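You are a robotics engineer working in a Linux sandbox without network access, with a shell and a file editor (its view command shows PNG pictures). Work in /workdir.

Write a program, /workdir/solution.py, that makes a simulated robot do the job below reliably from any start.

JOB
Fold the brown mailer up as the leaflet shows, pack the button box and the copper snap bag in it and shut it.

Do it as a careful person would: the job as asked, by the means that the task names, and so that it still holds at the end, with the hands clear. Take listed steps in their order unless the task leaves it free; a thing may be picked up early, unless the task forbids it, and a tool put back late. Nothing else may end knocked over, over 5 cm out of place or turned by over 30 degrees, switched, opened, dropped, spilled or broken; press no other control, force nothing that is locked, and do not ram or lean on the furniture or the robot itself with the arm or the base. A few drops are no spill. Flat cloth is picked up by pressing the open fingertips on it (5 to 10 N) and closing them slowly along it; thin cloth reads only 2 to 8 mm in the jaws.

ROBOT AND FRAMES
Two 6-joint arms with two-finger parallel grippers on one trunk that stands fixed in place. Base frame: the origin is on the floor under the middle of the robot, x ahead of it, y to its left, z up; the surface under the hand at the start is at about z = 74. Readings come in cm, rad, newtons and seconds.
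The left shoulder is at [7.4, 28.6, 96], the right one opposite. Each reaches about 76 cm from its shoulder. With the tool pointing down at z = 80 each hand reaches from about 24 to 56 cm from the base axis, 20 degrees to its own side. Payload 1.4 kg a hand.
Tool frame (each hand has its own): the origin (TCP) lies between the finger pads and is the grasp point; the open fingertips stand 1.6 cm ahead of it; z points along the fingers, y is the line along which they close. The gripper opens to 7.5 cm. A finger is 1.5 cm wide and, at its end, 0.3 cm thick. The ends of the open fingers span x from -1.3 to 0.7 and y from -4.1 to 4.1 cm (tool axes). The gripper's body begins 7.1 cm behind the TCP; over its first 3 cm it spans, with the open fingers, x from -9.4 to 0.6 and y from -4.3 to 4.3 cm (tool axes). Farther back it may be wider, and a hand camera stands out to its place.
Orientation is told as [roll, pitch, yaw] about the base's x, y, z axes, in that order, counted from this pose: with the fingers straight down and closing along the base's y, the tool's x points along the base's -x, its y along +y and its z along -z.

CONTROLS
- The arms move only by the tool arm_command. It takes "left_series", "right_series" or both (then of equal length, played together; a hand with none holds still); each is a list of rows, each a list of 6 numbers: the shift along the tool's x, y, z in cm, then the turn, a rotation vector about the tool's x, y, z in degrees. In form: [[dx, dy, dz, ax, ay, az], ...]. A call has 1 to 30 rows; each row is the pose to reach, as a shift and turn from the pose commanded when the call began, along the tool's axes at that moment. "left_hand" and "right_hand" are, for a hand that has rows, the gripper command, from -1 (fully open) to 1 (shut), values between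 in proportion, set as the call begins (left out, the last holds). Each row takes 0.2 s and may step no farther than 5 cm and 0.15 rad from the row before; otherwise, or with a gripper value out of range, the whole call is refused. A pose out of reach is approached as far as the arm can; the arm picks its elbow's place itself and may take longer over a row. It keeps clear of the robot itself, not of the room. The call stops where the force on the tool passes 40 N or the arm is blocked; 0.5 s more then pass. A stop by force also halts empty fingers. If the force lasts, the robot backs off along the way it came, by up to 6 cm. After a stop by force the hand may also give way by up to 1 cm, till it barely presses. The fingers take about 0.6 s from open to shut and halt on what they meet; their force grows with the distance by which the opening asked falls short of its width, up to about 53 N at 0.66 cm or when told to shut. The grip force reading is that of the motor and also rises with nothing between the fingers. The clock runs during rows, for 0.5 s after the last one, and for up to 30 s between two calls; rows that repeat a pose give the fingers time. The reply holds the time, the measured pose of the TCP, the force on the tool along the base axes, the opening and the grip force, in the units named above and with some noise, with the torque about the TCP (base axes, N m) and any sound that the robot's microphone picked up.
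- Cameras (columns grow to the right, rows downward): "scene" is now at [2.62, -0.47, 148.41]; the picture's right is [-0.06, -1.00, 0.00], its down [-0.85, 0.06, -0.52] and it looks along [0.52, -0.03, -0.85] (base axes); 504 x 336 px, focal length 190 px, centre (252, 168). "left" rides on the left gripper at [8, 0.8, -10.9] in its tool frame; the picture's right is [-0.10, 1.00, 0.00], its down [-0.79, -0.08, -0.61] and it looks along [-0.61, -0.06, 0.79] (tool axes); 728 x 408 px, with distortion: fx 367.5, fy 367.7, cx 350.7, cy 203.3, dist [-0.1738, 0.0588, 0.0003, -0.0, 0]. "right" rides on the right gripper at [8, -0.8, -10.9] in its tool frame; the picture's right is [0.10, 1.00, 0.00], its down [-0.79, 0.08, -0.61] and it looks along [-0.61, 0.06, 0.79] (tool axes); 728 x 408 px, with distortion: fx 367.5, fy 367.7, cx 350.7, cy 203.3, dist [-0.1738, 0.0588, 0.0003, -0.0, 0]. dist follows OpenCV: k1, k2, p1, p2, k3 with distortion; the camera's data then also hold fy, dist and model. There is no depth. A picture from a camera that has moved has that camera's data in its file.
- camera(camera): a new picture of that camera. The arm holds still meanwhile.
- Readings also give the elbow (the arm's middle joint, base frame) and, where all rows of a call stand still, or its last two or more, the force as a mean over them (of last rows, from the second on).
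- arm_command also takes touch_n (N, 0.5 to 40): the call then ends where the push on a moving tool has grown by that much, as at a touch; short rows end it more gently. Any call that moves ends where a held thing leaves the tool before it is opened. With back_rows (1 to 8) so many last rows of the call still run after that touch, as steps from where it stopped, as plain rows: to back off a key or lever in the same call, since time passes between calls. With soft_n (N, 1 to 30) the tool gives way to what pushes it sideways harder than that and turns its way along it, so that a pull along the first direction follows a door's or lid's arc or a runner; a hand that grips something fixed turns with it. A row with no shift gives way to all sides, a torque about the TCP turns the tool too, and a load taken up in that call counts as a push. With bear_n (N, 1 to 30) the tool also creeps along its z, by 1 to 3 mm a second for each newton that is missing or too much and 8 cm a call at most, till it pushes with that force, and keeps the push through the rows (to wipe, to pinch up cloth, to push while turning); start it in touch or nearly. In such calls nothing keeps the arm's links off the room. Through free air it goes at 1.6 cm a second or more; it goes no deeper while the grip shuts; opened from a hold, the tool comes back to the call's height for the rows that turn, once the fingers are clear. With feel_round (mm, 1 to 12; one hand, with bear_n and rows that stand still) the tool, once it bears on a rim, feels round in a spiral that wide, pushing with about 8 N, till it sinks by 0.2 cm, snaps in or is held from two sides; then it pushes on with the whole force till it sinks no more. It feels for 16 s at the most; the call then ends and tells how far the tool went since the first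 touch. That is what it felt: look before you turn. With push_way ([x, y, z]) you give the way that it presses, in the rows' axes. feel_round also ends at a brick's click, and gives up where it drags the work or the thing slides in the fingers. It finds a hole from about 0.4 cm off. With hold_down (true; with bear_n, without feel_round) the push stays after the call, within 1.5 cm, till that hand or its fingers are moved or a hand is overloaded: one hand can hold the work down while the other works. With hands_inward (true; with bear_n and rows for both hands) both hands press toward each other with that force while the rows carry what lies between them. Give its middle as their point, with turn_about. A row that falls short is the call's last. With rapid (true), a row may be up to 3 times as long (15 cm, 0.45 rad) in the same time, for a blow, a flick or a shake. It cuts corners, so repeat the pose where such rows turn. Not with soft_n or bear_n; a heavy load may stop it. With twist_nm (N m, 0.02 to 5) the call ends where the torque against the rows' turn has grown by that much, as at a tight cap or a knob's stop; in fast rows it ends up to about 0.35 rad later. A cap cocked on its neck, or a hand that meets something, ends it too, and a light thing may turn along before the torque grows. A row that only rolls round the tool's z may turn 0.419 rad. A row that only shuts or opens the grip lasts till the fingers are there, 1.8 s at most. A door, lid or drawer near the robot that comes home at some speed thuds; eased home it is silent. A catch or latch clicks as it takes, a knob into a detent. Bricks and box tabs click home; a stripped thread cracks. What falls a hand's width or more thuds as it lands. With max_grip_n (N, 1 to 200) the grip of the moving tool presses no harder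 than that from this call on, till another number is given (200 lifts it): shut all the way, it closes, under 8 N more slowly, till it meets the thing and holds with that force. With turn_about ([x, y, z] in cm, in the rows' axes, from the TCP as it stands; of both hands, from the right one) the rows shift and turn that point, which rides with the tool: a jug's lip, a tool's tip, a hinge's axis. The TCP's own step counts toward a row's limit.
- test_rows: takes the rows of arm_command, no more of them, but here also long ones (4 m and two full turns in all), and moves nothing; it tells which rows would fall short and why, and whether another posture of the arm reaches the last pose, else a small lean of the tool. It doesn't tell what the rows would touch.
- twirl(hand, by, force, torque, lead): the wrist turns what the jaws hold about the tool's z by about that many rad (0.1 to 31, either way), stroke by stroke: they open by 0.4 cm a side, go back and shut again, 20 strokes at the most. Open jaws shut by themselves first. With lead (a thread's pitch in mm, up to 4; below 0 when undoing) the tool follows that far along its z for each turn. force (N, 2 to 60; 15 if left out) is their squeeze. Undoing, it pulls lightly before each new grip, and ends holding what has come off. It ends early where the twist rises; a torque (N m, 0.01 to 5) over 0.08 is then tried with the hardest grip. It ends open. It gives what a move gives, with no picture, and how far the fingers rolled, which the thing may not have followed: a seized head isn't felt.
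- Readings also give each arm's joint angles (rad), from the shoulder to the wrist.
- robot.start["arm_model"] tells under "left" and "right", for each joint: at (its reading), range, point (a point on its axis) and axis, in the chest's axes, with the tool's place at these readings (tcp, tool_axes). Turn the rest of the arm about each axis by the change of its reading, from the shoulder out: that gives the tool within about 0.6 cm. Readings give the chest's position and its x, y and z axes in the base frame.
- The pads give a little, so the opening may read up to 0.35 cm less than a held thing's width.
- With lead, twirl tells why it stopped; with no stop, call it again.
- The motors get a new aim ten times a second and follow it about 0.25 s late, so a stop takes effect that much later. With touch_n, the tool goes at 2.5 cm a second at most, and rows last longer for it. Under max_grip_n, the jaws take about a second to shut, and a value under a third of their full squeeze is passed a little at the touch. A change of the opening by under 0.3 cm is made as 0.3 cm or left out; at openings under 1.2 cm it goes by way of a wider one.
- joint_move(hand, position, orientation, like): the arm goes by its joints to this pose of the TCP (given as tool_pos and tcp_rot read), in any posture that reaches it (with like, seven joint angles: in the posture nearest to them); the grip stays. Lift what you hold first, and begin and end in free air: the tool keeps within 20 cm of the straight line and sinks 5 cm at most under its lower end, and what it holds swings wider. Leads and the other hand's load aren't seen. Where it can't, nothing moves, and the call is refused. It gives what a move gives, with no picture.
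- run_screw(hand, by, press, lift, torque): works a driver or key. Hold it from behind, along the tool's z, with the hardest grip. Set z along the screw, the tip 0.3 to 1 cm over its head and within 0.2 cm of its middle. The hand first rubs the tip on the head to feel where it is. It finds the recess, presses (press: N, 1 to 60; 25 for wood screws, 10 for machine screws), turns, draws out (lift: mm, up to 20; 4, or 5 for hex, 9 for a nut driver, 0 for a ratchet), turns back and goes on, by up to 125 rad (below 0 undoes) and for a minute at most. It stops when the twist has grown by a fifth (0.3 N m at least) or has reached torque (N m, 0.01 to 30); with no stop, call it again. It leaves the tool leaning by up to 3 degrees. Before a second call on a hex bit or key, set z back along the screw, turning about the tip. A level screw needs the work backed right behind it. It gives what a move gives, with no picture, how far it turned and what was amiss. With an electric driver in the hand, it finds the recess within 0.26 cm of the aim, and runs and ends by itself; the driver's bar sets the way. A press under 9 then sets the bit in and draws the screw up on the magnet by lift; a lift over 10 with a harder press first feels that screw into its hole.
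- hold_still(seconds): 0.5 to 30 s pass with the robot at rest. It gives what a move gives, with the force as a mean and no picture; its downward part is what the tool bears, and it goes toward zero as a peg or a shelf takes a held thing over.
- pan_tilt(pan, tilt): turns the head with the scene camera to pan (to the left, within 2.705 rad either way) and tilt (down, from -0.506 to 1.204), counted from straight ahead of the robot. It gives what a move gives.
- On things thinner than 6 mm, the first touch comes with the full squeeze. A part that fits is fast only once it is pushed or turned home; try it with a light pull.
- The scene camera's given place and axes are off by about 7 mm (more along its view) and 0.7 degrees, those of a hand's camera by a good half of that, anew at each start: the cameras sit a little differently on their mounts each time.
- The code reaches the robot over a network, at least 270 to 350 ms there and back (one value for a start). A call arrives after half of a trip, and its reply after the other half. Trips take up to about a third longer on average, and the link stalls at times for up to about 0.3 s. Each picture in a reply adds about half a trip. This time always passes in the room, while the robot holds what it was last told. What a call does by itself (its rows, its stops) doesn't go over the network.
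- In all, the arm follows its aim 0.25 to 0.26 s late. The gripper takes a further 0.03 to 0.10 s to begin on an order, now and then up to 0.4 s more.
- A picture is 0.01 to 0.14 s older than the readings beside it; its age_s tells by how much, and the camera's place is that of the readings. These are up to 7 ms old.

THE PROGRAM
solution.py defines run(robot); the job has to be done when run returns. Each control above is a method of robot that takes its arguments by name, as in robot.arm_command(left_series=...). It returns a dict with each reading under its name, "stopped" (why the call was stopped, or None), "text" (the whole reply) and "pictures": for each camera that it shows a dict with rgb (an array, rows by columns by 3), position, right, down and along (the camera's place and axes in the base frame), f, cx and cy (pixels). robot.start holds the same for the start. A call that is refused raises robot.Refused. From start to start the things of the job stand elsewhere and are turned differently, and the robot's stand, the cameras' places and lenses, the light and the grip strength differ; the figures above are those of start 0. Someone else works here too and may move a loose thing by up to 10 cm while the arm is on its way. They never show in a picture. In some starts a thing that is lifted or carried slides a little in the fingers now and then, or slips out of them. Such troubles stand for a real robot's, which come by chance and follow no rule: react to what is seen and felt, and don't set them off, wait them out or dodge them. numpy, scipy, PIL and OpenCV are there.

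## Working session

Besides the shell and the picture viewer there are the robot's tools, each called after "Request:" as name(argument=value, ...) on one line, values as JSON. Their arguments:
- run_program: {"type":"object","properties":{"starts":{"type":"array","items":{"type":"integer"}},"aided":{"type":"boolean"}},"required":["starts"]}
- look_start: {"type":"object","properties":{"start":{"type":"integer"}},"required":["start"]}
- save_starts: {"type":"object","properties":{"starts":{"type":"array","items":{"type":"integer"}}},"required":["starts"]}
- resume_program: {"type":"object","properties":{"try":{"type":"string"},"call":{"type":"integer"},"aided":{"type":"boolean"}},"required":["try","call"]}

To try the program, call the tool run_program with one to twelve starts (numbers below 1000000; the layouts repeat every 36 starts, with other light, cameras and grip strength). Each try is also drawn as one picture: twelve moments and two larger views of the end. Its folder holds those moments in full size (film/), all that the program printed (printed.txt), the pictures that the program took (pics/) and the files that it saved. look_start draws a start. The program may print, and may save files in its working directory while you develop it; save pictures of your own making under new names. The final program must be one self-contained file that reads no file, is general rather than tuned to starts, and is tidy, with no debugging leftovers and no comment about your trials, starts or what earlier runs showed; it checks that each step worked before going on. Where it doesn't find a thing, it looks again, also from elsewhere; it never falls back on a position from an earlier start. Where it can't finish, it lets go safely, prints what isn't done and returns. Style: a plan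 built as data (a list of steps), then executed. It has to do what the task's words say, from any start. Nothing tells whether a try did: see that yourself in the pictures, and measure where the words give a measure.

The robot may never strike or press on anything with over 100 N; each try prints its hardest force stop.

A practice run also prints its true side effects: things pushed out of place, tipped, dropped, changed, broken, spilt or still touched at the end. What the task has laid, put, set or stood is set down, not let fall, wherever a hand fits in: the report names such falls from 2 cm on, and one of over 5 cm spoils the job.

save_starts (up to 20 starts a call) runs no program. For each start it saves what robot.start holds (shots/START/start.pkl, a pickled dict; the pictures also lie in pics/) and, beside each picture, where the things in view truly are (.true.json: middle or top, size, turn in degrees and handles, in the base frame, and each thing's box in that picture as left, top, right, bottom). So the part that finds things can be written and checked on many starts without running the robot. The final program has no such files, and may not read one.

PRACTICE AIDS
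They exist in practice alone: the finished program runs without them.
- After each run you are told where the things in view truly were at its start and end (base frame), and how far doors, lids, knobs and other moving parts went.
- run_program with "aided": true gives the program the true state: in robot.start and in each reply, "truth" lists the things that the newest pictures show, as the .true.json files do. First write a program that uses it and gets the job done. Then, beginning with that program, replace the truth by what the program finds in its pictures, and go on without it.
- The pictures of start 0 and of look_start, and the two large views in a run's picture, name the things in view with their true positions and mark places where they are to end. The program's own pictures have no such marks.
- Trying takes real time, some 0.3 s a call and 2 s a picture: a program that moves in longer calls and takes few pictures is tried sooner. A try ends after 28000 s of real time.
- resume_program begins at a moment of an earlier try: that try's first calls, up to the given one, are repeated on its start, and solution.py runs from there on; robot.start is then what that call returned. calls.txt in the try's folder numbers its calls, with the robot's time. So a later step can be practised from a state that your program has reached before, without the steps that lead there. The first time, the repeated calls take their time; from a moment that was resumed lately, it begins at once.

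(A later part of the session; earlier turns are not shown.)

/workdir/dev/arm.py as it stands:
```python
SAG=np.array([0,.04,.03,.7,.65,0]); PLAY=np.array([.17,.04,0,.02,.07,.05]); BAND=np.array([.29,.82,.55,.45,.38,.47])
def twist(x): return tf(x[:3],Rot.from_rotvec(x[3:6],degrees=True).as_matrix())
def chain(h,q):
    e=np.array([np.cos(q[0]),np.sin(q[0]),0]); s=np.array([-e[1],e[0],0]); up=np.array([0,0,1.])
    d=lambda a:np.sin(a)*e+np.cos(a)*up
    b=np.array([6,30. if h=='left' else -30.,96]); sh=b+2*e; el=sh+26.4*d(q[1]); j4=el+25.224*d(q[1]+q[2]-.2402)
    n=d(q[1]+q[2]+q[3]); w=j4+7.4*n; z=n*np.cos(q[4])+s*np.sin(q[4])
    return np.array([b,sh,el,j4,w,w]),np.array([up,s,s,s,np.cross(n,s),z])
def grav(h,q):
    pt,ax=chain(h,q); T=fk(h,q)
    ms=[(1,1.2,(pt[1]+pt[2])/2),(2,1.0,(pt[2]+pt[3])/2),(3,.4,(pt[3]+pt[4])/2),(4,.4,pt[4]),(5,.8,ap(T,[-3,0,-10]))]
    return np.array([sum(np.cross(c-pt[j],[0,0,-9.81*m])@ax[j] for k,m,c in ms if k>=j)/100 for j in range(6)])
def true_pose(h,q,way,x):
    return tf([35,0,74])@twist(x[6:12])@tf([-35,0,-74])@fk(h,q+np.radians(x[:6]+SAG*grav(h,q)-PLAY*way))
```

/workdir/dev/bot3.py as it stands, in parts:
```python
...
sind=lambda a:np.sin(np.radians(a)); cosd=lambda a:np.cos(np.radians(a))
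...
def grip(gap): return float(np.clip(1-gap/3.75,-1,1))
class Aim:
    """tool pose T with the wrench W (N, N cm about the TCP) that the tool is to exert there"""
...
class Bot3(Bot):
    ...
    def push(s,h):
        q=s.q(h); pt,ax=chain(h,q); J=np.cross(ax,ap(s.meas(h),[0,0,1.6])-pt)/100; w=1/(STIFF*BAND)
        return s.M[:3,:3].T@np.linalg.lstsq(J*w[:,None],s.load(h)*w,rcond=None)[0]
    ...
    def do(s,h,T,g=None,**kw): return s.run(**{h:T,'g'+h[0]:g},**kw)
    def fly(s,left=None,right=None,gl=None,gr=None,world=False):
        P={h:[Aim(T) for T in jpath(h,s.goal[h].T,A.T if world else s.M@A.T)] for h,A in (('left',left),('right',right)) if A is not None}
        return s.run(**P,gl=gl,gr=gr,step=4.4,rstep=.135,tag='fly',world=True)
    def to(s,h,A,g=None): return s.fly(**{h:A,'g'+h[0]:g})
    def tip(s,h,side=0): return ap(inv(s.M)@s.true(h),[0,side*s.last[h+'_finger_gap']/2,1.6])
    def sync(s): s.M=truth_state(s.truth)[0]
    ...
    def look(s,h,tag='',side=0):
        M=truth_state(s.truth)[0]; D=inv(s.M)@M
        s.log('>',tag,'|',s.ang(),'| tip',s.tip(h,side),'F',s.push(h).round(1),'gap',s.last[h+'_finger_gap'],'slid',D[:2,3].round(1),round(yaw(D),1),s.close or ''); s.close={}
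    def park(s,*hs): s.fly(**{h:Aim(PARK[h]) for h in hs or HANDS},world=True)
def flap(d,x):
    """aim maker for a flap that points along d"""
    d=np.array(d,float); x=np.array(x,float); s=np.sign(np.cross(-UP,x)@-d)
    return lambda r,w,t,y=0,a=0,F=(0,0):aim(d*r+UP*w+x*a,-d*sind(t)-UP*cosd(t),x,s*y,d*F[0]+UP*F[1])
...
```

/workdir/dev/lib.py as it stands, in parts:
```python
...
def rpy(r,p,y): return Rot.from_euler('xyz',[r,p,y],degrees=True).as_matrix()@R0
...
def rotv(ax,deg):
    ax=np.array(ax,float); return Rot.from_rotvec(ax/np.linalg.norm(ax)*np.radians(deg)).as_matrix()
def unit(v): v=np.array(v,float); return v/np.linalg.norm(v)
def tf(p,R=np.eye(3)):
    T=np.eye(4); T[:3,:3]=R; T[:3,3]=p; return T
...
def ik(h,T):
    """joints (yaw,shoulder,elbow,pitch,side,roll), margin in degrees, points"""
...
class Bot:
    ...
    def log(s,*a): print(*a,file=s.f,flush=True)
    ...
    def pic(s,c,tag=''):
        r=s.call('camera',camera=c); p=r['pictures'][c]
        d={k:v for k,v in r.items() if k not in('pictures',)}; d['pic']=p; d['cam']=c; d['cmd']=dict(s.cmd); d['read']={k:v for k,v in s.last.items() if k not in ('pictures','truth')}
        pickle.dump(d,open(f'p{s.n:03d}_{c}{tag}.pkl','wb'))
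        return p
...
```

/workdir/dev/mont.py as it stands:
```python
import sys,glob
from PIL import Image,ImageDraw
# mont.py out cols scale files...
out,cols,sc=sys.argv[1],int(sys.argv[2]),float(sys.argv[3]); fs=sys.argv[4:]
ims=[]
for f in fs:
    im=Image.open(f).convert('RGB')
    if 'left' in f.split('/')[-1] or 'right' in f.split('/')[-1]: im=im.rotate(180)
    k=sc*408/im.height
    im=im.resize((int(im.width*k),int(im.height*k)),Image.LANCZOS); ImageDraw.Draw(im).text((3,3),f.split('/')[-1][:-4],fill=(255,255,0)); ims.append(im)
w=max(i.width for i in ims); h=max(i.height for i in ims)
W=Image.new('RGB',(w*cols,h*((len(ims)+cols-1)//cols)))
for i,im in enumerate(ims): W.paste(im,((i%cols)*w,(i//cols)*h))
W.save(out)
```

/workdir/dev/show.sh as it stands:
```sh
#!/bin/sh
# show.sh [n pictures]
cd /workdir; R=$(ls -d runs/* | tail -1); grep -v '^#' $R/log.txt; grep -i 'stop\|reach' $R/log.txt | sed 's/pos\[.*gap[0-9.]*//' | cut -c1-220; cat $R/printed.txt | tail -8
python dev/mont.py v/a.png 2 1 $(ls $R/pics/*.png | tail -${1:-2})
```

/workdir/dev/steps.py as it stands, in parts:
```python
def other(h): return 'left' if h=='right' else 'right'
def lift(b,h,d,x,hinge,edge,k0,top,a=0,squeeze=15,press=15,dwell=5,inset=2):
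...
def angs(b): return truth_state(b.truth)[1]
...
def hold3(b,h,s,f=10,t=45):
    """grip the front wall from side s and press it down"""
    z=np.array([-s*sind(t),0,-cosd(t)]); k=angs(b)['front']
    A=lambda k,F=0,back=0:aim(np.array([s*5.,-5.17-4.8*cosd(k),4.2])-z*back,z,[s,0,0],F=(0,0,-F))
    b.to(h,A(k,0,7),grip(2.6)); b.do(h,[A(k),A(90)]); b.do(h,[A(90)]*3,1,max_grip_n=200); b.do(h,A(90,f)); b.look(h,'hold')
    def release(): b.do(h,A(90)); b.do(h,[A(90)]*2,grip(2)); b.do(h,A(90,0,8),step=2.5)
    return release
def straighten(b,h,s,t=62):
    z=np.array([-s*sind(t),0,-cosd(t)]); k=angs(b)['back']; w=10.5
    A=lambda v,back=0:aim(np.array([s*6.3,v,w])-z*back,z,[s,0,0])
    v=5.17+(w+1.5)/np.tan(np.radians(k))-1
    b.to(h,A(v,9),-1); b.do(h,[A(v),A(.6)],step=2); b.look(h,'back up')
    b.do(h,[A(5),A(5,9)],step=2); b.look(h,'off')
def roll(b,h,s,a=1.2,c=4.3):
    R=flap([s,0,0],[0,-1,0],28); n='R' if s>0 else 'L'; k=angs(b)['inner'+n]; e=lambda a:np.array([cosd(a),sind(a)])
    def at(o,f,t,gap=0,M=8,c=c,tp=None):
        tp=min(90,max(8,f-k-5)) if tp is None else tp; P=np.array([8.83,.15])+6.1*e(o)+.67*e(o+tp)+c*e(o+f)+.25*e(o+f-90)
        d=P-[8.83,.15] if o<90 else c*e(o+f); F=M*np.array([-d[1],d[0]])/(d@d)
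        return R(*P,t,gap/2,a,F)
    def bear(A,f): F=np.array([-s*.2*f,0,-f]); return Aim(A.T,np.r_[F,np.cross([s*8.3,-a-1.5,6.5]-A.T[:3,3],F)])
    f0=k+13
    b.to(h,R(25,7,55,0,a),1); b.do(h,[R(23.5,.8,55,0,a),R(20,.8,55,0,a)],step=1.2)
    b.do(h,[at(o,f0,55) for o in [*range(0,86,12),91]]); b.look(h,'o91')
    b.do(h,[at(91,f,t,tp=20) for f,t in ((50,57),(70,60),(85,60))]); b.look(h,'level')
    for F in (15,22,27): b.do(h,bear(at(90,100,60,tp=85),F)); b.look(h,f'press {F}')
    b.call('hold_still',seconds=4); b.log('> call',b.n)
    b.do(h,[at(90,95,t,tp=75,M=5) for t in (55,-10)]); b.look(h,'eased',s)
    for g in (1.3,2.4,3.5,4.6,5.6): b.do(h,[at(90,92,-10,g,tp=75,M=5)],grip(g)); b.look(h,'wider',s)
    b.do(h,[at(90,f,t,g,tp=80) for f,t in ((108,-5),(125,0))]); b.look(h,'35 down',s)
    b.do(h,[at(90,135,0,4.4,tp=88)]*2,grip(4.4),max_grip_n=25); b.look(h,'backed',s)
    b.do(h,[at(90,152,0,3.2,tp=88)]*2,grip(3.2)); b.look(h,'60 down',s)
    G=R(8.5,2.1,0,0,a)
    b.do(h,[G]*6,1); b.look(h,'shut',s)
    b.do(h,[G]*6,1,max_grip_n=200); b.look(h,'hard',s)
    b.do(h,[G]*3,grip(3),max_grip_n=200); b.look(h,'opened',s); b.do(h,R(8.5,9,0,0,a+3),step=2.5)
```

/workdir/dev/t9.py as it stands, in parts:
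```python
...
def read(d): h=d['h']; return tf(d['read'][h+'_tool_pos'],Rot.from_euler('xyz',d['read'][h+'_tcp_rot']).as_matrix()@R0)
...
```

```bash
sh /workdir/dev/show.sh 1
```

```text
> shut | front=77 back=70 outerR=90 topR=51 innerR=119 bearR=90 fearR=90 bearL=79 fearL=94 | tip [ 7.46 -0.93  2.31] F [0. 0. 0.] gap 1.52 slid [0. 0.] -0.0 
> hard | front=77 back=69 outerR=90 topR=56 innerR=124 bearR=90 fearR=90 bearL=79 fearL=94 | tip [ 8.09 -0.99  2.26] F [-0.2  0.  -0.2] gap 0.81 slid [0. 0.] -0.0 
> hard | front=78 back=68 outerR=90 topR=56 innerR=123 bearR=90 fearR=90 bearL=79 fearL=94 | tip [ 8.1  -0.99  2.24] F [-0.3  0.1 -0.3] gap 0.81 slid [0. 0.] -0.0 
> down | front=78 back=68 outerR=90 topR=56 innerR=123 bearR=90 fearR=90 bearL=79 fearL=94 | tip [ 8.1  -1.1   2.09] F [  0.2  -0.6 -19.4] gap 0.81 slid [0. 0.] -0.0 
> loose | front=78 back=68 outerR=90 topR=48 innerR=120 bearR=90 fearR=90 bearL=78 fearL=94 | tip [ 8.14 -1.98  0.45] F [  0.8  -2.  -13.4] gap 1.98 slid [ 1.2 -0.4] -0.0 
> down | front=78 back=67 outerR=90 topR=56 innerR=123 bearR=90 fearR=90 bearL=78 fearL=94 | tip [ 9.   -2.07  0.48] F [  0.2  -0.  -17.7] gap 0.86 slid [ 1.2 -0.4] -0.0 
> loose | front=78 back=67 outerR=90 topR=52 innerR=121 bearR=90 fearR=90 bearL=78 fearL=94 | tip [ 8.41 -2.09  0.5 ] F [ 1.5 -2.5 -6.9] gap 1.87 slid [ 1.4 -0.4] -0.0 
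> down | front=79 back=67 outerR=90 topR=56 innerR=123 bearR=90 fearR=90 bearL=78 fearL=94 | tip [ 9.09 -2.18  0.49] F [  0.5  -0.2 -16.5] gap 0.84 slid [ 1.4 -0.4] -0.0 
> loose | front=79 back=67 outerR=90 topR=56 innerR=123 bearR=90 fearR=90 bearL=78 fearL=94 | tip [ 9.02 -2.15  0.46] F [ 0.5 -2.9 -6.8] gap 1.94 slid [ 1.4 -0.4] -0.0 
> down | front=79 back=66 outerR=90 topR=57 innerR=123 bearR=90 fearR=90 bearL=78 fearL=93 | tip [ 9.26 -2.33  0.48] F [  0.3  -0.4 -16.3] gap 0.84 slid [ 1.5 -0.4] -0.0 
> opened | front=79 back=66 outerR=90 topR=44 innerR=114 bearR=89 fearR=89 bearL=78 fearL=84 | tip [ 8.31 -1.97  1.1 ] F [-0.3  0.1  3.5] gap 2.99 slid [ 2.4 -0.3] 2.0 
```

```bash
cd /workdir/dev; cat > e15.py <<'E'
def run(robot):
    b=Bot3(robot,31); b.sync(); s,h,n=1,'right','R'
    for i in range(3):
        k=angs(b)['inner'+n]+angs(b)['top'+n]
        lift(b,h,[s,0,0],[0,-1,0],14.93,21.59,k,k+35,3.3,squeeze=12,inset=.8); b.log('> call',b.n)
    b.park(); b.pic('scene')
E
sh mk.sh lib.py model.py arm.py shape.py bot3.py steps.py e15.py
```

```text
(no output)
```

Request:
resume_program(try="039_start31", call=119, aided=true)

```text
start 31: the program ran to its end; ended at 359 s after 22 calls; force stops 0; side effects: none; picture: runs/052_start31/film.png
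truly, at the start (base frame, cm): brown mailer middle [46.1, 10.5, 74.1], turned 17.0 degrees; button box middle [44.4, -37.6, 74.9], turned -140.0 degrees; brown mailer inside top [46.0, 10.9, 74.3], turned 17.0 degrees; copper snap bag middle [41.7, 44.8, 74.9], turned 41.0 degrees; knurled mast rod middle [31.5, -51.0, 81.0], turned -90.0 degrees; plain mast rod middle [31.5, -56.5, 81.0], turned -90.0 degrees; teal thread cone middle [41.5, -49.2, 79.6], turned 120.0 degrees; peg block middle [31.5, -56.0, 75.2], turned -90.0 degrees; brown mailer left lid wing middle [31.8, 23.1, 74.1], turned to 0.0 degrees (shut 90.0, open 0.0); orange thread cone middle [41.5, -58.5, 79.6], turned -20.0 degrees; brown mailer left back ear middle [33.5, 15.0, 74.1], turned to 0.0 degrees (shut 90.0, open 0.0); black thumb nut middle [31.5, -61.5, 76.1], turned -90.0 degrees; brown mailer lid middle [41.3, 26.0, 74.1], turned to -0.0 degrees (shut 90.0, open 0.0); brown mailer tuck flap middle [39.1, 33.3, 74.1], turned to -0.0 degrees (shut 90.0, open 0.0); purple thread cone middle [51.0, -49.2, 79.6], turned 50.0 degrees; brown mailer back wall middle [43.7, 18.3, 74.1], turned to -0.0 degrees (shut 90.0, open 0.0)
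truly, at the end (base frame, cm): brown mailer middle [41.1, 1.7, 74.1], turned -89.0 degrees; button box middle [44.4, -37.6, 74.9], turned -140.0 degrees; brown mailer inside top [41.5, 1.7, 74.3], turned -89.0 degrees; copper snap bag middle [41.7, 44.8, 74.9], turned 41.0 degrees; knurled mast rod middle [31.5, -51.0, 81.0], turned -90.0 degrees; plain mast rod middle [31.5, -56.5, 81.0], turned -90.0 degrees; teal thread cone middle [41.5, -49.2, 79.6], turned 120.0 degrees; peg block middle [31.5, -56.0, 75.2], turned -90.0 degrees; orange thread cone middle [41.5, -58.5, 79.6], turned -20.0 degrees; black thumb nut middle [31.5, -61.5, 76.1], turned -90.0 degrees; purple thread cone middle [51.0, -49.2, 79.6], turned 50.0 degrees; brown mailer left inner wall middle [40.6, 20.2, 74.2], turned to -0.1 degrees (shut 90.0, open 0.0); brown mailer right inner wall middle [41.6, -16.6, 75.4], turned to 25.3 degrees (shut 90.0, open 0.0); brown mailer left wall top middle [40.7, 16.9, 74.2], turned to -0.1 degrees (shut 90.0, open 0.0); brown mailer left front ear middle [37.3, 9.9, 77.5], turned to 93.5 degrees (shut 90.0, open 0.0); yellow thread cone middle [51.0, -58.5, 79.6], turned -90.0 degrees
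truly, parts that move: brown mailer left lid wing turns from 90 (shut) to 0 (open) degrees: 0 at the start, 0 to 0 on the way, 0 at the end; brown mailer left back ear turns from 90 (shut) to 0 (open) degrees: 0 at the start, 0 to 78.8 on the way, 78.4 at the end; brown mailer lid turns from 90 (shut) to 0 (open) degrees: -0 at the start, -1.5 to -0 on the way, -1.1 at the end; brown mailer tuck flap turns from 90 (shut) to 0 (open) degrees: -0 at the start, -0 to 25.4 on the way, 25.1 at the end; brown mailer back wall turns from 90 (shut) to 0 (open) degrees: -0 at the start, -0 to 72.2 on the way, 69.9 at the end; brown mailer right inner wall turns from 90 (shut) to 0 (open) degrees: -0 at the start, -0 to 55.3 on the way, 25.3 at the end; brown mailer left inner wall turns from 90 (shut) to 0 (open) degrees: -0.1 at the start, -0.1 to -0.1 on the way, -0.1 at the end; brown mailer left wall top turns from 90 (shut) to 0 (open) degrees: -0.1 at the start, -0.1 to -0.1 on the way, -0.1 at the end
```

```bash
sh /workdir/dev/show.sh 1
```

```text
> pinched | front=77 back=72 tuck=25 bearR=79 fearR=85 bearL=79 fearL=94 | tip [14.77 -3.62  0.26] F [  1.2   0.4 -18.1] gap 6.84 slid [ 0.2 -0.1] 0.0 
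   outer [21.61 -3.62  0.05] 14.8
> top | front=77 back=70 tuck=25 innerR=34 bearR=81 fearR=85 bearL=79 fearL=94 | tip [15.69 -3.74  0.51] F [ -0.1   1.4 -11.1] gap 5.5 slid [-0.1  0. ] 0.0 {'wrist/tuck': -0.5, 'wrist/wingR': -0.1, 'wrist/lid': -0.3}
> free | front=77 back=70 tuck=25 innerR=11 bearR=79 fearR=85 bearL=79 fearL=94 | tip [14.53 -3.31  6.89] F [0.  0.  0.1] gap 7.5 slid [-0.4  0.1] 0.0 {'wrist/lid': 0.3, 'wrist/tuck': -0.1}
> call 8
> pinched | front=77 back=70 tuck=25 innerR=12 bearR=79 fearR=85 bearL=79 fearL=94 | tip [14.89 -3.65  0.29] F [  1.8   0.4 -13.7] gap 6.51 slid [0. 0.] 0.0 
   outer [21.4  -3.67  0.3 ] 8.4
> top | front=77 back=70 tuck=25 innerR=46 bearR=86 fearR=86 bearL=78 fearL=94 | tip [15.57 -3.79  0.53] F [ -0.2   1.3 -11.1] gap 5.43 slid [-0.2  0. ] 0.0 {'wrist/tuck': -0.1, 'wrist/lid': 0.0}
> free | front=77 back=70 tuck=25 innerR=19 bearR=79 fearR=85 bearL=78 fearL=94 | tip [14.61 -3.35  6.96] F [-0.   0.   0.1] gap 7.5 slid [-0.5  0.1] 1.0 {'wrist/lid': 0.0, 'wrist/tuck': -0.1}
> call 14
> pinched | front=77 back=70 tuck=25 innerR=20 bearR=79 fearR=85 bearL=78 fearL=94 | tip [14.61 -3.62  0.31] F [  1.8   0.4 -13.5] gap 6.49 slid [0. 0.] -0.0 
   outer [21.1  -3.63  0.33] 7.5
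> top | front=77 back=70 tuck=25 innerR=55 bearR=86 fearR=85 bearL=78 fearL=94 | tip [15.39 -3.73  0.53] F [ -0.2   1.2 -10.7] gap 5.21 slid [-0.3  0.1] -0.0 {'wrist/tuck': -0.1, 'wrist/wingR': 0.5, 'wrist/lid': -0.1}
> free | front=77 back=70 tuck=25 innerR=25 bearR=79 fearR=85 bearL=78 fearL=94 | tip [14.35 -3.23  6.91] F [ 0.  -0.  -0.3] gap 7.5 slid [-0.6  0.1] -0.0 {'wrist/lid': 0.0, 'wrist/tuck': -0.1}
> call 20
```

```bash
cd /workdir/dev; cat > e15.py <<'E'
def lift2(b,h,d,x,hinge,edge,k0,top,r,a=0,squeeze=12,press=18,dwell=5):
    R=flap(d,x); s=np.sign(np.cross(-UP,x)@-np.array(d,float)); L=edge-hinge; flat=k0<6; g=hinge+L*cosd(k0)-r; g0=min(g+.65,7.5)
    def chord(k): e=np.array([hinge+L*cosd(k)-r,L*sind(k)]); return np.hypot(*e),np.degrees(np.arctan2(e[1],e[0]))
    t0=2.3 if flat else 0
    def both(gap):
        A=R(r,.3,t0,gap/2,a,(0,-press)); B=R(r+gap,0,t0,-gap/2,a,(0,-3*flat)); return Aim(A.T,A.W+B.W)
    def at(k):
        c,e=chord(k); return R(r,.3,t0-e+chord(k0)[1],(c*cosd(chord(k0)[1])-.2)/2,a,(0,-press))
    b.to(h,R(r,3+L*sind(k0),t0,g0/2,a),grip(g0)); b.do(h,[R(r,.3,t0,g0/2,a),both(g0)],step=1)
    b.do(h,[both(g-.2)]*2,grip(g-.5),max_grip_n=squeeze); b.look(h,'pinched',s); b.log('   outer',b.tip(h,-s),b.last[h+'_grasp_force'])
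    b.do(h,[at(k) for k in np.linspace(k0,top,int((top-k0)/8)+2)[1:]]+[at(top)]*dwell,rstep=.148); b.look(h,'top',s)
    t=t0-chord(top)[1]+chord(k0)[1]
    b.do(h,[R(r,.3,t,3.75,a)],-1,max_grip_n=200); b.do(h,[R(r,3,t,3.75,a),R(r,7,-5,3.75,a)],step=2.5); b.look(h,'free',s); b.sync()
def run(robot):
    b=Bot3(robot,31); b.sync(); s,h,n=1,'right','R'
    for i in range(3):
        k=angs(b)['inner'+n]+angs(b)['top'+n]
        lift2(b,h,[s,0,0],[0,-1,0],14.93,21.59,k,k+35,14.93+6.66*cosd(k)-7.2,3.6); b.log('> call',b.n)
    b.park(); b.pic('scene')
E
sh mk.sh lib.py model.py arm.py shape.py bot3.py steps.py e15.py
```

```text
(no output)
```

Request:
resume_program(try="039_start31", call=119, aided=true)

```text
start 31: the program ran to its end; ended at 361 s after 22 calls; force stops 0; side effects: none; picture: runs/053_start31/film.png
truly, at the start (base frame, cm): brown mailer middle [46.1, 10.5, 74.1], turned 17.0 degrees; button box middle [44.4, -37.6, 74.9], turned -140.0 degrees; brown mailer inside top [46.0, 10.9, 74.3], turned 17.0 degrees; copper snap bag middle [41.7, 44.8, 74.9], turned 41.0 degrees; knurled mast rod middle [31.5, -51.0, 81.0], turned -90.0 degrees; plain mast rod middle [31.5, -56.5, 81.0], turned -90.0 degrees; teal thread cone middle [41.5, -49.2, 79.6], turned 120.0 degrees; peg block middle [31.5, -56.0, 75.2], turned -90.0 degrees; brown mailer left lid wing middle [31.8, 23.1, 74.1], turned to 0.0 degrees (shut 90.0, open 0.0); orange thread cone middle [41.5, -58.5, 79.6], turned -20.0 degrees; brown mailer left back ear middle [33.5, 15.0, 74.1], turned to 0.0 degrees (shut 90.0, open 0.0); black thumb nut middle [31.5, -61.5, 76.1], turned -90.0 degrees; brown mailer lid middle [41.3, 26.0, 74.1], turned to -0.0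 degrees (shut 90.0, open 0.0); brown mailer tuck flap middle [39.1, 33.3, 74.1], turned to -0.0 degrees (shut 90.0, open 0.0); purple thread cone middle [51.0, -49.2, 79.6], turned 50.0 degrees; brown mailer back wall middle [43.7, 18.3, 74.1], turned to -0.0 degrees (shut 90.0, open 0.0)
truly, at the end (base frame, cm): brown mailer middle [41.0, 2.0, 74.1], turned -87.0 degrees; button box middle [44.4, -37.6, 74.9], turned -140.0 degrees; brown mailer inside top [41.4, 2.0, 74.3], turned -87.0 degrees; copper snap bag middle [41.7, 44.8, 74.9], turned 41.0 degrees; knurled mast rod middle [31.5, -51.0, 81.0], turned -90.0 degrees; plain mast rod middle [31.5, -56.5, 81.0], turned -90.0 degrees; teal thread cone middle [41.5, -49.2, 79.6], turned 120.0 degrees; peg block middle [31.5, -56.0, 75.2], turned -90.0 degrees; orange thread cone middle [41.5, -58.5, 79.6], turned -20.0 degrees; black thumb nut middle [31.5, -61.5, 76.1], turned -90.0 degrees; purple thread cone middle [51.0, -49.2, 79.6], turned 50.0 degrees; brown mailer left inner wall middle [40.1, 20.6, 74.2], turned to -0.1 degrees (shut 90.0, open 0.0); brown mailer left wall top middle [40.2, 17.3, 74.2], turned to -0.1 degrees (shut 90.0, open 0.0); brown mailer right inner wall middle [42.0, -16.5, 74.9], turned to 13.7 degrees (shut 90.0, open 0.0); brown mailer left front ear middle [37.0, 10.1, 77.5], turned to 93.9 degrees (shut 90.0, open 0.0); brown mailer left outer wall middle [40.4, 13.9, 74.2], turned to 0.1 degrees (shut 90.0, open 0.0)
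truly, parts that move: brown mailer left lid wing turns from 90 (shut) to 0 (open) degrees: 0 at the start, 0 to 0 on the way, 0 at the end; brown mailer left back ear turns from 90 (shut) to 0 (open) degrees: 0 at the start, 0 to 78.8 on the way, 78.7 at the end; brown mailer lid turns from 90 (shut) to 0 (open) degrees: -0 at the start, -1.5 to -0 on the way, -1.4 at the end; brown mailer tuck flap turns from 90 (shut) to 0 (open) degrees: -0 at the start, -0 to 25.4 on the way, 25.3 at the end; brown mailer back wall turns from 90 (shut) to 0 (open) degrees: -0 at the start, -0 to 72.2 on the way, 70.2 at the end; brown mailer right inner wall turns from 90 (shut) to 0 (open) degrees: -0 at the start, -0 to 35.4 on the way, 13.7 at the end; brown mailer left inner wall turns from 90 (shut) to 0 (open) degrees: -0.1 at the start, -0.1 to -0.1 on the way, -0.1 at the end; brown mailer left wall top turns from 90 (shut) to 0 (open) degrees: -0.1 at the start, -0.1 to -0.1 on the way, -0.1 at the end
```

```bash
sh /workdir/dev/show.sh 1
```

```text
> pinched | front=77 back=72 tuck=25 bearR=79 fearR=85 bearL=79 fearL=94 | tip [14.47 -3.96  0.28] F [  2.2   0.4 -21. ] gap 7.08 slid [0.1 0. ] 0.0 
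   outer [21.54 -3.97  0.02] 14.0
> top | front=77 back=71 lid=-2 tuck=25 topR=15 innerR=24 bearR=104 fearR=96 bearL=79 fearL=94 | tip [14.61 -4.1   0.45] F [  1.    1.9 -13.3] gap 6.71 slid [0.1 0. ] 0.0 {'wrist/wingR': 0.1, 'wrist/lid': -0.1, 'wrist/tuck': -0.2}
> free | front=77 back=71 lid=-2 tuck=25 innerR=6 bearR=79 fearR=85 bearL=79 fearL=94 | tip [14.37 -3.59  6.88] F [-0.   0.   0.3] gap 7.5 slid [-0.3  0.1] 1.0 {'wrist/lid': 0.3, 'wrist/tuck': -0.1}
> call 8
> pinched | front=77 back=71 tuck=25 innerR=7 bearR=79 fearR=85 bearL=79 fearL=94 | tip [14.4  -3.97  0.29] F [  2.9   0.4 -16.5] gap 7.0 slid [ 0.1 -0. ] -0.0 
   outer [21.4  -3.98  0.22] 15.6
> top | front=77 back=70 lid=-2 tuck=25 topR=14 innerR=32 bearR=115 fearR=102 bearL=79 fearL=94 | tip [14.44 -4.17  0.47] F [  0.7   2.3 -12.5] gap 6.69 slid [ 0.1 -0. ] -0.0 {'wrist/tuck': -0.0, 'wrist/lid': 0.1, 'wrist/wingR': 0.5}
> free | front=77 back=70 lid=-2 tuck=25 innerR=11 bearR=79 fearR=85 bearL=79 fearL=94 | tip [14.43 -3.64  6.86] F [-0.   0.1  0.2] gap 7.48 slid [-0.7  0.1] 1.0 {'wrist/lid': 0.3, 'wrist/tuck': 0.1}
> call 14
> pinched | front=77 back=70 tuck=25 innerR=11 bearR=79 fearR=85 bearL=79 fearL=94 | tip [14.28 -3.94  0.28] F [  2.7   0.4 -16.9] gap 7.04 slid [0. 0.] 0.0 
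   outer [21.32 -3.94  0.25] 7.8
> top | front=77 back=71 tuck=25 topR=14 innerR=35 bearR=114 fearR=104 bearL=79 fearL=94 | tip [14.36 -4.11  0.45] F [  0.8   1.9 -12.8] gap 6.64 slid [0. 0.] 0.0 {'wrist/lid': 0.3, 'wrist/tuck': 0.0}
> free | front=77 back=70 tuck=25 innerR=14 bearR=79 fearR=85 bearL=79 fearL=94 | tip [14.25 -3.63  6.91] F [-0.   0.   0.1] gap 7.5 slid [-0.8  0. ] 1.0 {'wrist/lid': 0.3, 'wrist/tuck': 0.1}
> call 20
```

```bash
cd /workdir/dev; python - <<'E'
s=open('steps.py').read()
a=s.index('def roll')
s=s[:a]+'''def roll(b,h,s,a=.8,c=4.2):
    R=flap([s,0,0],[0,-1,0],31); n='R' if s>0 else 'L'; k=angs(b)['inner'+n]; e=lambda a:np.array([cosd(a),sind(a)])
    def at(o,f,t,gap=0,M=8,c=c):
        tp=min(60,max(8,(f-k)*.4)); P=np.array([8.83,.15])+6.1*e(o)+.67*e(o+tp)+c*e(o+f)+.25*e(o+f-90)
        d=P-[8.83,.15] if o<90 else c*e(o+f); F=M*np.array([-d[1],d[0]])/(d@d)
        return R(*P,t,gap/2,a,F)
    f0=k+13
    b.to(h,R(25,7,55,0,a),1); b.do(h,[R(23.5,.8,55,0,a),R(20,.8,55,0,a)],step=1.2)
    b.do(h,[at(o,f0,55,c=4.5) for o in range(0,86,12)]); b.look(h,'o84')
    b.do(h,[at(o,f0,55,M=0) for o in range(72,10,-12)],step=3); b.look(h,'back')
    b.do(h,[at(22,k,50,6,0)]*2,grip(6),step=2)
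    b.do(h,[at(o,f0,45,6) for o in (40,55,70,80,91)]+[at(92,f,t,6) for f,t in ((50,37),(70,27),(90,15),(108,7),(128,0))]); b.look(h,'38 down',s)
    b.do(h,[at(91,135,0,4.6)]*2,grip(4.6),max_grip_n=25); b.look(h,'backed',s)
    b.do(h,[at(90,152,0,3.2)]*2,grip(3.2)); b.look(h,'60 down',s)
    b.do(h,[R(8.1,2.4,0,0,a)]*2,grip(1.9)); b.look(h,'near',s); b.log('> call',b.n)
def click(b,h,s,p=50):
    R=flap([s,0,0],[0,-1,0],p)
    b.do(h,R(8.1,2.6,0,0,-2.6)); b.look(h,'pitched',s)
    for w in (2,1.4,.8,.2,-1,-2.5,-4):
        b.do(h,R(8.1,w,0,0,-2.6)); b.look(h,f'w {w}',s)
        if b.push(h)[2]<-20: break
    b.pic('scene')
    b.do(h,[R(8.4,w,0,0,-2.6)]*5,1,max_grip_n=25); b.look(h,'shut',s)
    b.do(h,[R(8.4,w,0,0,-2.6)]*5,1,max_grip_n=200); b.look(h,'hard',s)
    b.do(h,[R(8.4,w,0,0,-2.6)]*2,grip(2.5)); b.look(h,'opened',s);  b.do(h,R(8.4,3,0,0,-2.6)); b.look(h,'up',s); b.do(h,R(8.4,9,0,0,0),step=2.5)
'''
open('steps.py','w').write(s)
E
cat > e14.py <<'E'
def run(robot):
    b=Bot3(robot,31); b.sync(); s,h,n=1,'right','R'
    rel=hold3(b,other(h),-s); straighten(b,h,s); b.log('> call',b.n)
    roll(b,h,s); click(b,h,s); rel(); b.park(); b.pic('scene'); b.look(h,'end')
E
sh mk.sh lib.py model.py arm.py shape.py bot3.py steps.py e14.py
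```

```text
(no output)
```

Request:
resume_program(try="045_start31", call=133, aided=true)

```text
start 31: the program ran to its end; ended at 426 s after 37 calls; force stops 1, the hardest at 41 N; side effects: none; picture: runs/054_start31/film.png
truly, at the start (base frame, cm): brown mailer middle [46.1, 10.5, 74.1], turned 17.0 degrees; button box middle [44.4, -37.6, 74.9], turned -140.0 degrees; brown mailer inside top [46.0, 10.9, 74.3], turned 17.0 degrees; copper snap bag middle [41.7, 44.8, 74.9], turned 41.0 degrees; knurled mast rod middle [31.5, -51.0, 81.0], turned -90.0 degrees; plain mast rod middle [31.5, -56.5, 81.0], turned -90.0 degrees; teal thread cone middle [41.5, -49.2, 79.6], turned 120.0 degrees; peg block middle [31.5, -56.0, 75.2], turned -90.0 degrees; brown mailer left lid wing middle [31.8, 23.1, 74.1], turned to 0.0 degrees (shut 90.0, open 0.0); orange thread cone middle [41.5, -58.5, 79.6], turned -20.0 degrees; brown mailer left back ear middle [33.5, 15.0, 74.1], turned to 0.0 degrees (shut 90.0, open 0.0); black thumb nut middle [31.5, -61.5, 76.1], turned -90.0 degrees; brown mailer lid middle [41.3, 26.0, 74.1], turned to -0.0 degrees (shut 90.0, open 0.0); brown mailer tuck flap middle [39.1, 33.3, 74.1], turned to -0.0 degrees (shut 90.0, open 0.0); purple thread cone middle [51.0, -49.2, 79.6], turned 50.0 degrees; brown mailer back wall middle [43.7, 18.3, 74.1], turned to -0.0 degrees (shut 90.0, open 0.0)
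truly, at the end (base frame, cm): brown mailer middle [44.8, -0.9, 74.1], turned -84.0 degrees; button box middle [44.4, -37.6, 74.9], turned -140.0 degrees; brown mailer inside top [45.2, -0.8, 74.3], turned -84.0 degrees; copper snap bag middle [41.7, 44.8, 74.9], turned 41.0 degrees; knurled mast rod middle [31.5, -51.0, 81.0], turned -90.0 degrees; plain mast rod middle [31.5, -56.5, 81.0], turned -90.0 degrees; teal thread cone middle [41.5, -49.2, 79.6], turned 120.0 degrees; peg block middle [31.5, -56.0, 75.2], turned -90.0 degrees; orange thread cone middle [41.5, -58.5, 79.6], turned -20.0 degrees; black thumb nut middle [31.5, -61.5, 76.1], turned -90.0 degrees; purple thread cone middle [51.0, -49.2, 79.6], turned 50.0 degrees; brown mailer left inner wall middle [42.8, 17.6, 74.2], turned to -0.0 degrees (shut 90.0, open 0.0); brown mailer right inner wall middle [46.0, -12.8, 81.1], turned to 60.8 degrees (shut 90.0, open 0.0); brown mailer right wall top middle [46.2, -14.4, 78.4], turned to 24.8 degrees (shut 90.0, open 0.0); yellow thread cone middle [51.0, -58.5, 79.6], turned -90.0 degrees; brown mailer left wall top middle [43.2, 14.3, 74.2], turned to 0.1 degrees (shut 90.0, open 0.0)
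truly, parts that move: brown mailer left lid wing turns from 90 (shut) to 0 (open) degrees: 0 at the start, -0.3 to 0 on the way, -0.3 at the end; brown mailer left back ear turns from 90 (shut) to 0 (open) degrees: 0 at the start, 0 to 78.7 on the way, 78.6 at the end; brown mailer lid turns from 90 (shut) to 0 (open) degrees: -0 at the start, -1.4 to 0.6 on the way, 0.4 at the end; brown mailer tuck flap turns from 90 (shut) to 0 (open) degrees: -0 at the start, -0 to 25.1 on the way, 25.1 at the end; brown mailer back wall turns from 90 (shut) to 0 (open) degrees: -0 at the start, -0 to 92.7 on the way, 75.1 at the end; brown mailer right inner wall turns from 90 (shut) to 0 (open) degrees: 18.6 at the start, 18.6 to 128.5 on the way, 60.8 at the end; brown mailer right wall top turns from 90 (shut) to 0 (open) degrees: -1 at the start, -1 to 56.6 on the way, 24.8 at the end; brown mailer right front ear turns from 90 (shut) to 0 (open) degrees: 85.4 at the start, 85.3 to 90.6 on the way, 85.3 at the end
```

```bash
sh /workdir/dev/show.sh 2
```

```text
> hold | front=90 back=70 tuck=25 innerR=19 bearR=79 fearR=85 bearL=79 fearL=91 | tip [-4.93 -5.35  4.12] F [ -0.6  -0.  -10.2] gap 0.26 slid [-0.1 -0.1] -0.0 {'finger/front': -2.0}
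> back up | front=90 back=93 tuck=25 innerR=19 bearR=79 fearR=85 bearL=79 fearL=91 | tip [ 6.24  0.94 10.54] F [-0.  -0.1 -0. ] gap 7.48 slid [-0.1 -0.1] -0.0 {'finger/wingR': -3.5, 'finger/lid': -3.5, 'finger/tuck': -0.0}
> off | front=90 back=81 tuck=25 innerR=19 bearR=79 fearR=85 bearL=79 fearL=91 | tip [14.44  4.89 14.15] F [ 0.2 -0.3  0.7] gap 7.48 slid [-0.1 -0.1] -0.0 {'finger/lid': -3.8, 'finger/wingR': -3.9}
> call 9
> o84 | front=90 back=78 tuck=25 outerR=81 topR=7 innerR=31 bearR=87 fearR=89 bearL=79 fearL=91 | tip [ 7.88 -0.79 11.15] F [-2.7  1.2 -1.5] gap 0.0 slid [-0.1 -0.1] -0.0 
> back | front=90 back=78 tuck=25 outerR=38 innerR=20 bearR=79 fearR=85 bearL=79 fearL=91 | tip [18.69 -0.75  4.24] F [-0.2  0.5  0.3] gap 0.0 slid [-0.1 -0.1] -0.0 
> 38 down | front=90 back=76 tuck=25 outerR=86 topR=19 innerR=109 bearR=88 fearR=89 bearL=79 fearL=91 | tip [ 4.39 -0.48  4.35] F [ 2.3 -1.6  2.4] gap 5.98 slid [-0.1 -0.1] -0.0 
> backed | front=90 back=76 tuck=25 outerR=88 topR=17 innerR=116 bearR=89 fearR=89 bearL=79 fearL=91 | tip [ 4.69 -0.44  3.95] F [ 1.7 -0.7  1.7] gap 4.82 slid [-0.1 -0.1] -0.0 
> 60 down | front=90 back=76 tuck=25 outerR=90 topR=20 innerR=128 bearR=90 fearR=90 bearL=79 fearL=91 | tip [ 5.82 -0.64  3.2 ] F [ 1.5  0.7 -1.9] gap 3.37 slid [-0.1 -0.1] -0.0 
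> near | front=90 back=76 tuck=25 outerR=90 topR=31 innerR=127 bearR=90 fearR=91 bearL=79 fearL=91 | tip [ 6.57 -0.58  2.98] F [-0.2  1.3 -3.1] gap 2.24 slid [-0.1 -0.1] -0.0 
> call 18
> pitched | front=90 back=77 tuck=25 outerR=90 topR=44 innerR=123 bearR=90 fearR=90 bearL=79 fearL=91 | tip [6.93 1.17 1.87] F [-0.1  2.9 -0.8] gap 1.96 slid [-0.3  0.2] 2.0 
> w 2 | front=90 back=77 tuck=25 outerR=90 topR=45 innerR=123 bearR=90 fearR=90 bearL=79 fearL=91 | tip [6.91 1.49 1.8 ] F [-0.1  2.6 -1.4] gap 1.94 slid [-0.3  0.2] 2.0 {'body/topR': 0.3, 'body/innerR': 0.3}
> w 1.4 | front=89 back=77 tuck=25 outerR=90 topR=45 innerR=123 bearR=90 fearR=90 bearL=79 fearL=91 | tip [6.86 1.84 1.64] F [-0.6  3.6 -3.5] gap 1.96 slid [-0.3  0.2] 2.0 {'body/outerR': 0.6, 'body/topR': 0.1, 'body/innerR': 0.0, 'body/fearR': 0.5}
> w 0.8 | front=89 back=77 tuck=25 outerR=90 topR=45 innerR=122 bearR=90 fearR=90 bearL=79 fearL=91 | tip [6.85 1.83 1.61] F [-1.3  6.2 -5.6] gap 1.98 slid [-0.3  0.2] 2.0 {'finger/front': 0.6, 'body/outerR': -3.6, 'body/topR': -0.7, 'body/innerR': -2.1, 'body/fearR': -3.9}
> w 0.2 | front=89 back=77 tuck=25 outerR=90 topR=46 innerR=122 bearR=90 fearR=90 bearL=79 fearL=91 | tip [6.6  2.4  1.73] F [-0.8  5.3 -5.9] gap 1.96 slid [-0.5  0.6] 3.0 {'finger/front': 0.6, 'body/outerR': -3.6, 'body/topR': 0.1, 'body/innerR': -4.3, 'body/fearR': -3.9, 'camera/table': 0.4}
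> w -1 | front=89 back=77 tuck=25 outerR=90 topR=46 innerR=122 bearR=90 fearR=90 bearL=79 fearL=91 | tip [6.11 3.42 2.03] F [-1.5  7.  -7.9] gap 1.98 slid [-1.   1.2] 4.0 {'body/front': -1.5, 'body/outerR': -3.6, 'body/topR': -3.5, 'body/innerR': -4.5, 'body/fearR': -3.9, 'camera/table': -0.8}
> w -2.5 | front=89 back=78 tuck=25 outerR=90 topR=45 innerR=122 bearR=90 fearR=90 bearL=79 fearL=91 | tip [5.66 4.57 2.38] F [ -2.6   9.3 -11.3] gap 1.98 slid [-1.5  1.9] 5.0 {'finger/front': 0.6, 'body/front': -1.5, 'body/outerR': -3.6, 'body/topR': -3.5, 'body/innerR': -4.6, 'body/fearR': -3.9, 'motor/front': -0.0, 'motor/outerR': 0.6, 'motor/topR': 0.5, 'motor/innerR': 0.3, 'motor/fearR': 0.2, 'camera/table': -2.3}
> w -4 | front=87 back=78 tuck=25 outerR=90 topR=44 innerR=121 bearR=90 fearR=90 bearL=79 fearL=91 | tip [5.18 6.   3.12] F [0. 0. 0.] gap 1.91 slid [-1.9  3. ] 6.0 {'finger/front': 0.6, 'body/front': -1.5, 'body/outerR': -3.6, 'body/topR': -5.7, 'body/innerR': -4.6, 'body/fearR': -3.9, 'motor/front': -0.1, 'motor/outerR': -1.9, 'motor/innerR': -2.6, 'motor/fearR': -2.2, 'camera/table': -3.8}
> shut | front=87 back=78 tuck=25 outerR=90 topR=54 innerR=123 bearR=90 fearR=90 bearL=79 fearL=91 | tip [5.25 6.49 2.64] F [ -3.5  11.9 -16.4] gap 1.12 slid [-2.3  3.5] 6.0 {'finger/back': -0.1, 'body/outerR': -3.9, 'body/topR': -5.3, 'body/innerR': -4.5, 'body/fearR': -4.2, 'camera/table': -3.8, 'body/front': -1.4, 'motor/front': -0.0, 'motor/outerR': -2.2, 'motor/topR': 0.5, 'motor/innerR': -2.8, 'motor/fearR': -2.5, 'finger/front': 0.6}
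> hard | front=87 back=78 tuck=25 outerR=90 topR=57 innerR=123 bearR=90 fearR=90 bearL=79 fearL=91 | tip [5.34 6.58 2.74] F [ -3.4  11.4 -16.1] gap 0.97 slid [-2.4  3.6] 6.0 {'finger/front': 0.6, 'body/front': -1.4, 'body/outerR': -3.9, 'body/topR': -0.6, 'body/innerR': -4.1, 'body/fearR': -4.2, 'motor/front': -0.0, 'motor/outerR': -2.2, 'motor/innerR': -2.4, 'motor/fearR': -2.5, 'camera/table': -3.8}
> opened | front=86 back=78 tuck=25 outerR=90 topR=43 innerR=115 bearR=89 fearR=89 bearL=79 fearL=91 | tip [3.76 7.08 3.31] F [ -3.   10.7 -16.1] gap 2.51 slid [-2.4  3.8] 7.0 {'finger/front': 0.6, 'body/front': -1.4, 'body/outerR': -3.9, 'body/topR': -3.4, 'body/innerR': -4.1, 'body/fearR': -4.2, 'motor/front': -0.0, 'motor/outerR': -2.2, 'motor/innerR': -2.4, 'motor/fearR': -2.5, 'camera/table': -3.8}
> up | front=88 back=78 tuck=25 outerR=90 topR=46 innerR=122 bearR=90 fearR=90 bearL=79 fearL=91 | tip [6.32 2.73 2.61] F [ 1.4 -2.9  3.5] gap 2.49 slid [-0.8  1.7] 3.0 {'body/front': -1.3, 'body/outerR': -3.9, 'body/topR': -5.8, 'body/innerR': -4.3, 'body/fearR': -4.2, 'motor/front': 0.0, 'motor/outerR': -1.0, 'motor/topR': 0.4, 'motor/innerR': 0.4, 'motor/fearR': -0.1, 'camera/table': -2.4}
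> end | front=74 back=75 tuck=25 outerR=51 topR=25 innerR=61 bearR=79 fearR=85 bearL=79 fearL=91 | tip [ 38.12 -13.68  21.32] F [-1.  -0.1  2.6] gap 2.46 slid [1. 4.] 5.0 {'finger/front': -1.1}
#26 t403.9  r  stopped in row 1 (right hand): the force on the tool passed its limit at 41 N (t
```

```bash
cd /workdir/dev; cat > e15.py <<'E'
def run(robot):
    b=Bot3(robot,31); b.park()
    L=None; best=-99
    for yw in range(-180,180,15):
        for t in (40,50,60,70):
            for dx in (-8,0,8):
                d=np.array([-dx/30,-1,0.]); R=rotv([1,0,0],-t)@rpy(0,0,yw); al=R@[-.61,-.06,.79]
                if al@unit(d)<.97: continue
                T=tf(np.array([38+dx,14,93])-R@[8,.8,-10.9],R); m=ik('left',T)[1].min()
                if m>best and T[2,3]>80: best,L=m,T
    b.log('>',best,L[:3,3])
    b.fly(left=Aim(L),right=Aim(tf([38,-14,88],rpy(0,0,0))),gr=grip(3),world=True); b.pic('left')
    b.fly(right=Aim(tf([38,-14,88],rpy(0,0,-80))),world=True); b.pic('left')
    b.fly(right=Aim(tf([38,-14,88],rpy(0,0,90))),world=True); b.pic('left')
E
sh mk.sh lib.py model.py arm.py shape.py bot3.py steps.py e15.py
```

```text
(no output)
```

Request:
run_program(starts=[31], aided=true)

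```text
start 31: the program ran to its end; ended at 29 s after 8 calls; force stops 0; side effects: none; picture: runs/055_start31/film.png
truly, at the start (base frame, cm): brown mailer middle [46.1, 10.5, 74.1], turned 17.0 degrees; button box middle [44.4, -37.6, 74.9], turned -140.0 degrees; brown mailer inside top [46.0, 10.9, 74.3], turned 17.0 degrees; copper snap bag middle [41.7, 44.8, 74.9], turned 41.0 degrees; knurled mast rod middle [31.5, -51.0, 81.0], turned -90.0 degrees; plain mast rod middle [31.5, -56.5, 81.0], turned -90.0 degrees; teal thread cone middle [41.5, -49.2, 79.6], turned 120.0 degrees; peg block middle [31.5, -56.0, 75.2], turned -90.0 degrees; brown mailer left lid wing middle [31.8, 23.1, 74.1], turned to 0.0 degrees (shut 90.0, open 0.0); orange thread cone middle [41.5, -58.5, 79.6], turned -20.0 degrees; brown mailer left back ear middle [33.5, 15.0, 74.1], turned to 0.0 degrees (shut 90.0, open 0.0); black thumb nut middle [31.5, -61.5, 76.1], turned -90.0 degrees; brown mailer lid middle [41.3, 26.0, 74.1], turned to -0.0 degrees (shut 90.0, open 0.0); brown mailer tuck flap middle [39.1, 33.3, 74.1], turned to -0.0 degrees (shut 90.0, open 0.0); purple thread cone middle [51.0, -49.2, 79.6], turned 50.0 degrees; brown mailer back wall middle [43.7, 18.3, 74.1], turned to -0.0 degrees (shut 90.0, open 0.0)
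truly, at the end (base frame, cm): brown mailer middle [46.1, 10.5, 74.1], turned 17.0 degrees; button box middle [44.4, -37.6, 74.9], turned -140.0 degrees; brown mailer inside top [46.0, 10.9, 74.3], turned 17.0 degrees; copper snap bag middle [41.7, 44.8, 74.9], turned 41.0 degrees; brown mailer left front ear middle [38.2, -0.4, 74.1], turned to -0.0 degrees (shut 90.0, open 0.0); brown mailer left outer wall middle [34.7, 7.0, 74.1], turned to -0.0 degrees (shut 90.0, open 0.0); brown mailer left wall top middle [31.5, 6.0, 74.1], turned to -0.0 degrees (shut 90.0, open 0.0); brown mailer left inner wall middle [28.3, 5.0, 74.1], turned to -0.0 degrees (shut 90.0, open 0.0); brown mailer front wall middle [48.5, 2.7, 74.1], turned to 0.0 degrees (shut 90.0, open 0.0); brown mailer left back ear middle [33.5, 15.0, 74.1], turned to 0.0 degrees (shut 90.0, open 0.0); brown mailer back wall middle [43.7, 18.3, 74.1], turned to -0.0 degrees (shut 90.0, open 0.0); brown mailer right front ear middle [58.7, 5.9, 74.1], turned to -0.0 degrees (shut 90.0, open 0.0); brown mailer left lid wing middle [31.8, 23.1, 74.1], turned to 0.0 degrees (shut 90.0, open 0.0); brown mailer right outer wall middle [57.5, 14.0, 74.1], turned to -0.0 degrees (shut 90.0, open 0.0); brown mailer lid middle [41.3, 26.0, 74.1], turned to -0.0 degrees (shut 90.0, open 0.0); brown mailer right back ear middle [54.0, 21.3, 74.1], turned to 0.0 degrees (shut 90.0, open 0.0)
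truly, parts that move: brown mailer left lid wing turns from 90 (shut) to 0 (open) degrees: 0 at the start, 0 to 0 on the way, 0 at the end; brown mailer left back ear turns from 90 (shut) to 0 (open) degrees: 0 at the start, 0 to 0 on the way, 0 at the end; brown mailer lid turns from 90 (shut) to 0 (open) degrees: -0 at the start, -0 to -0 on the way, -0 at the end; brown mailer tuck flap turns from 90 (shut) to 0 (open) degrees: -0 at the start, -0 to -0 on the way, -0 at the end; brown mailer back wall turns from 90 (shut) to 0 (open) degrees: -0 at the start, -0 to -0 on the way, -0 at the end; brown mailer right lid wing turns from 90 (shut) to 0 (open) degrees: 0 at the start, 0 to 0 on the way, 0 at the end; brown mailer left front ear turns from 90 (shut) to 0 (open) degrees: -0 at the start, -0 to -0 on the way, -0 at the end; brown mailer left outer wall turns from 90 (shut) to 0 (open) degrees: -0 at the start, -0 to -0 on the way, -0 at the end
```

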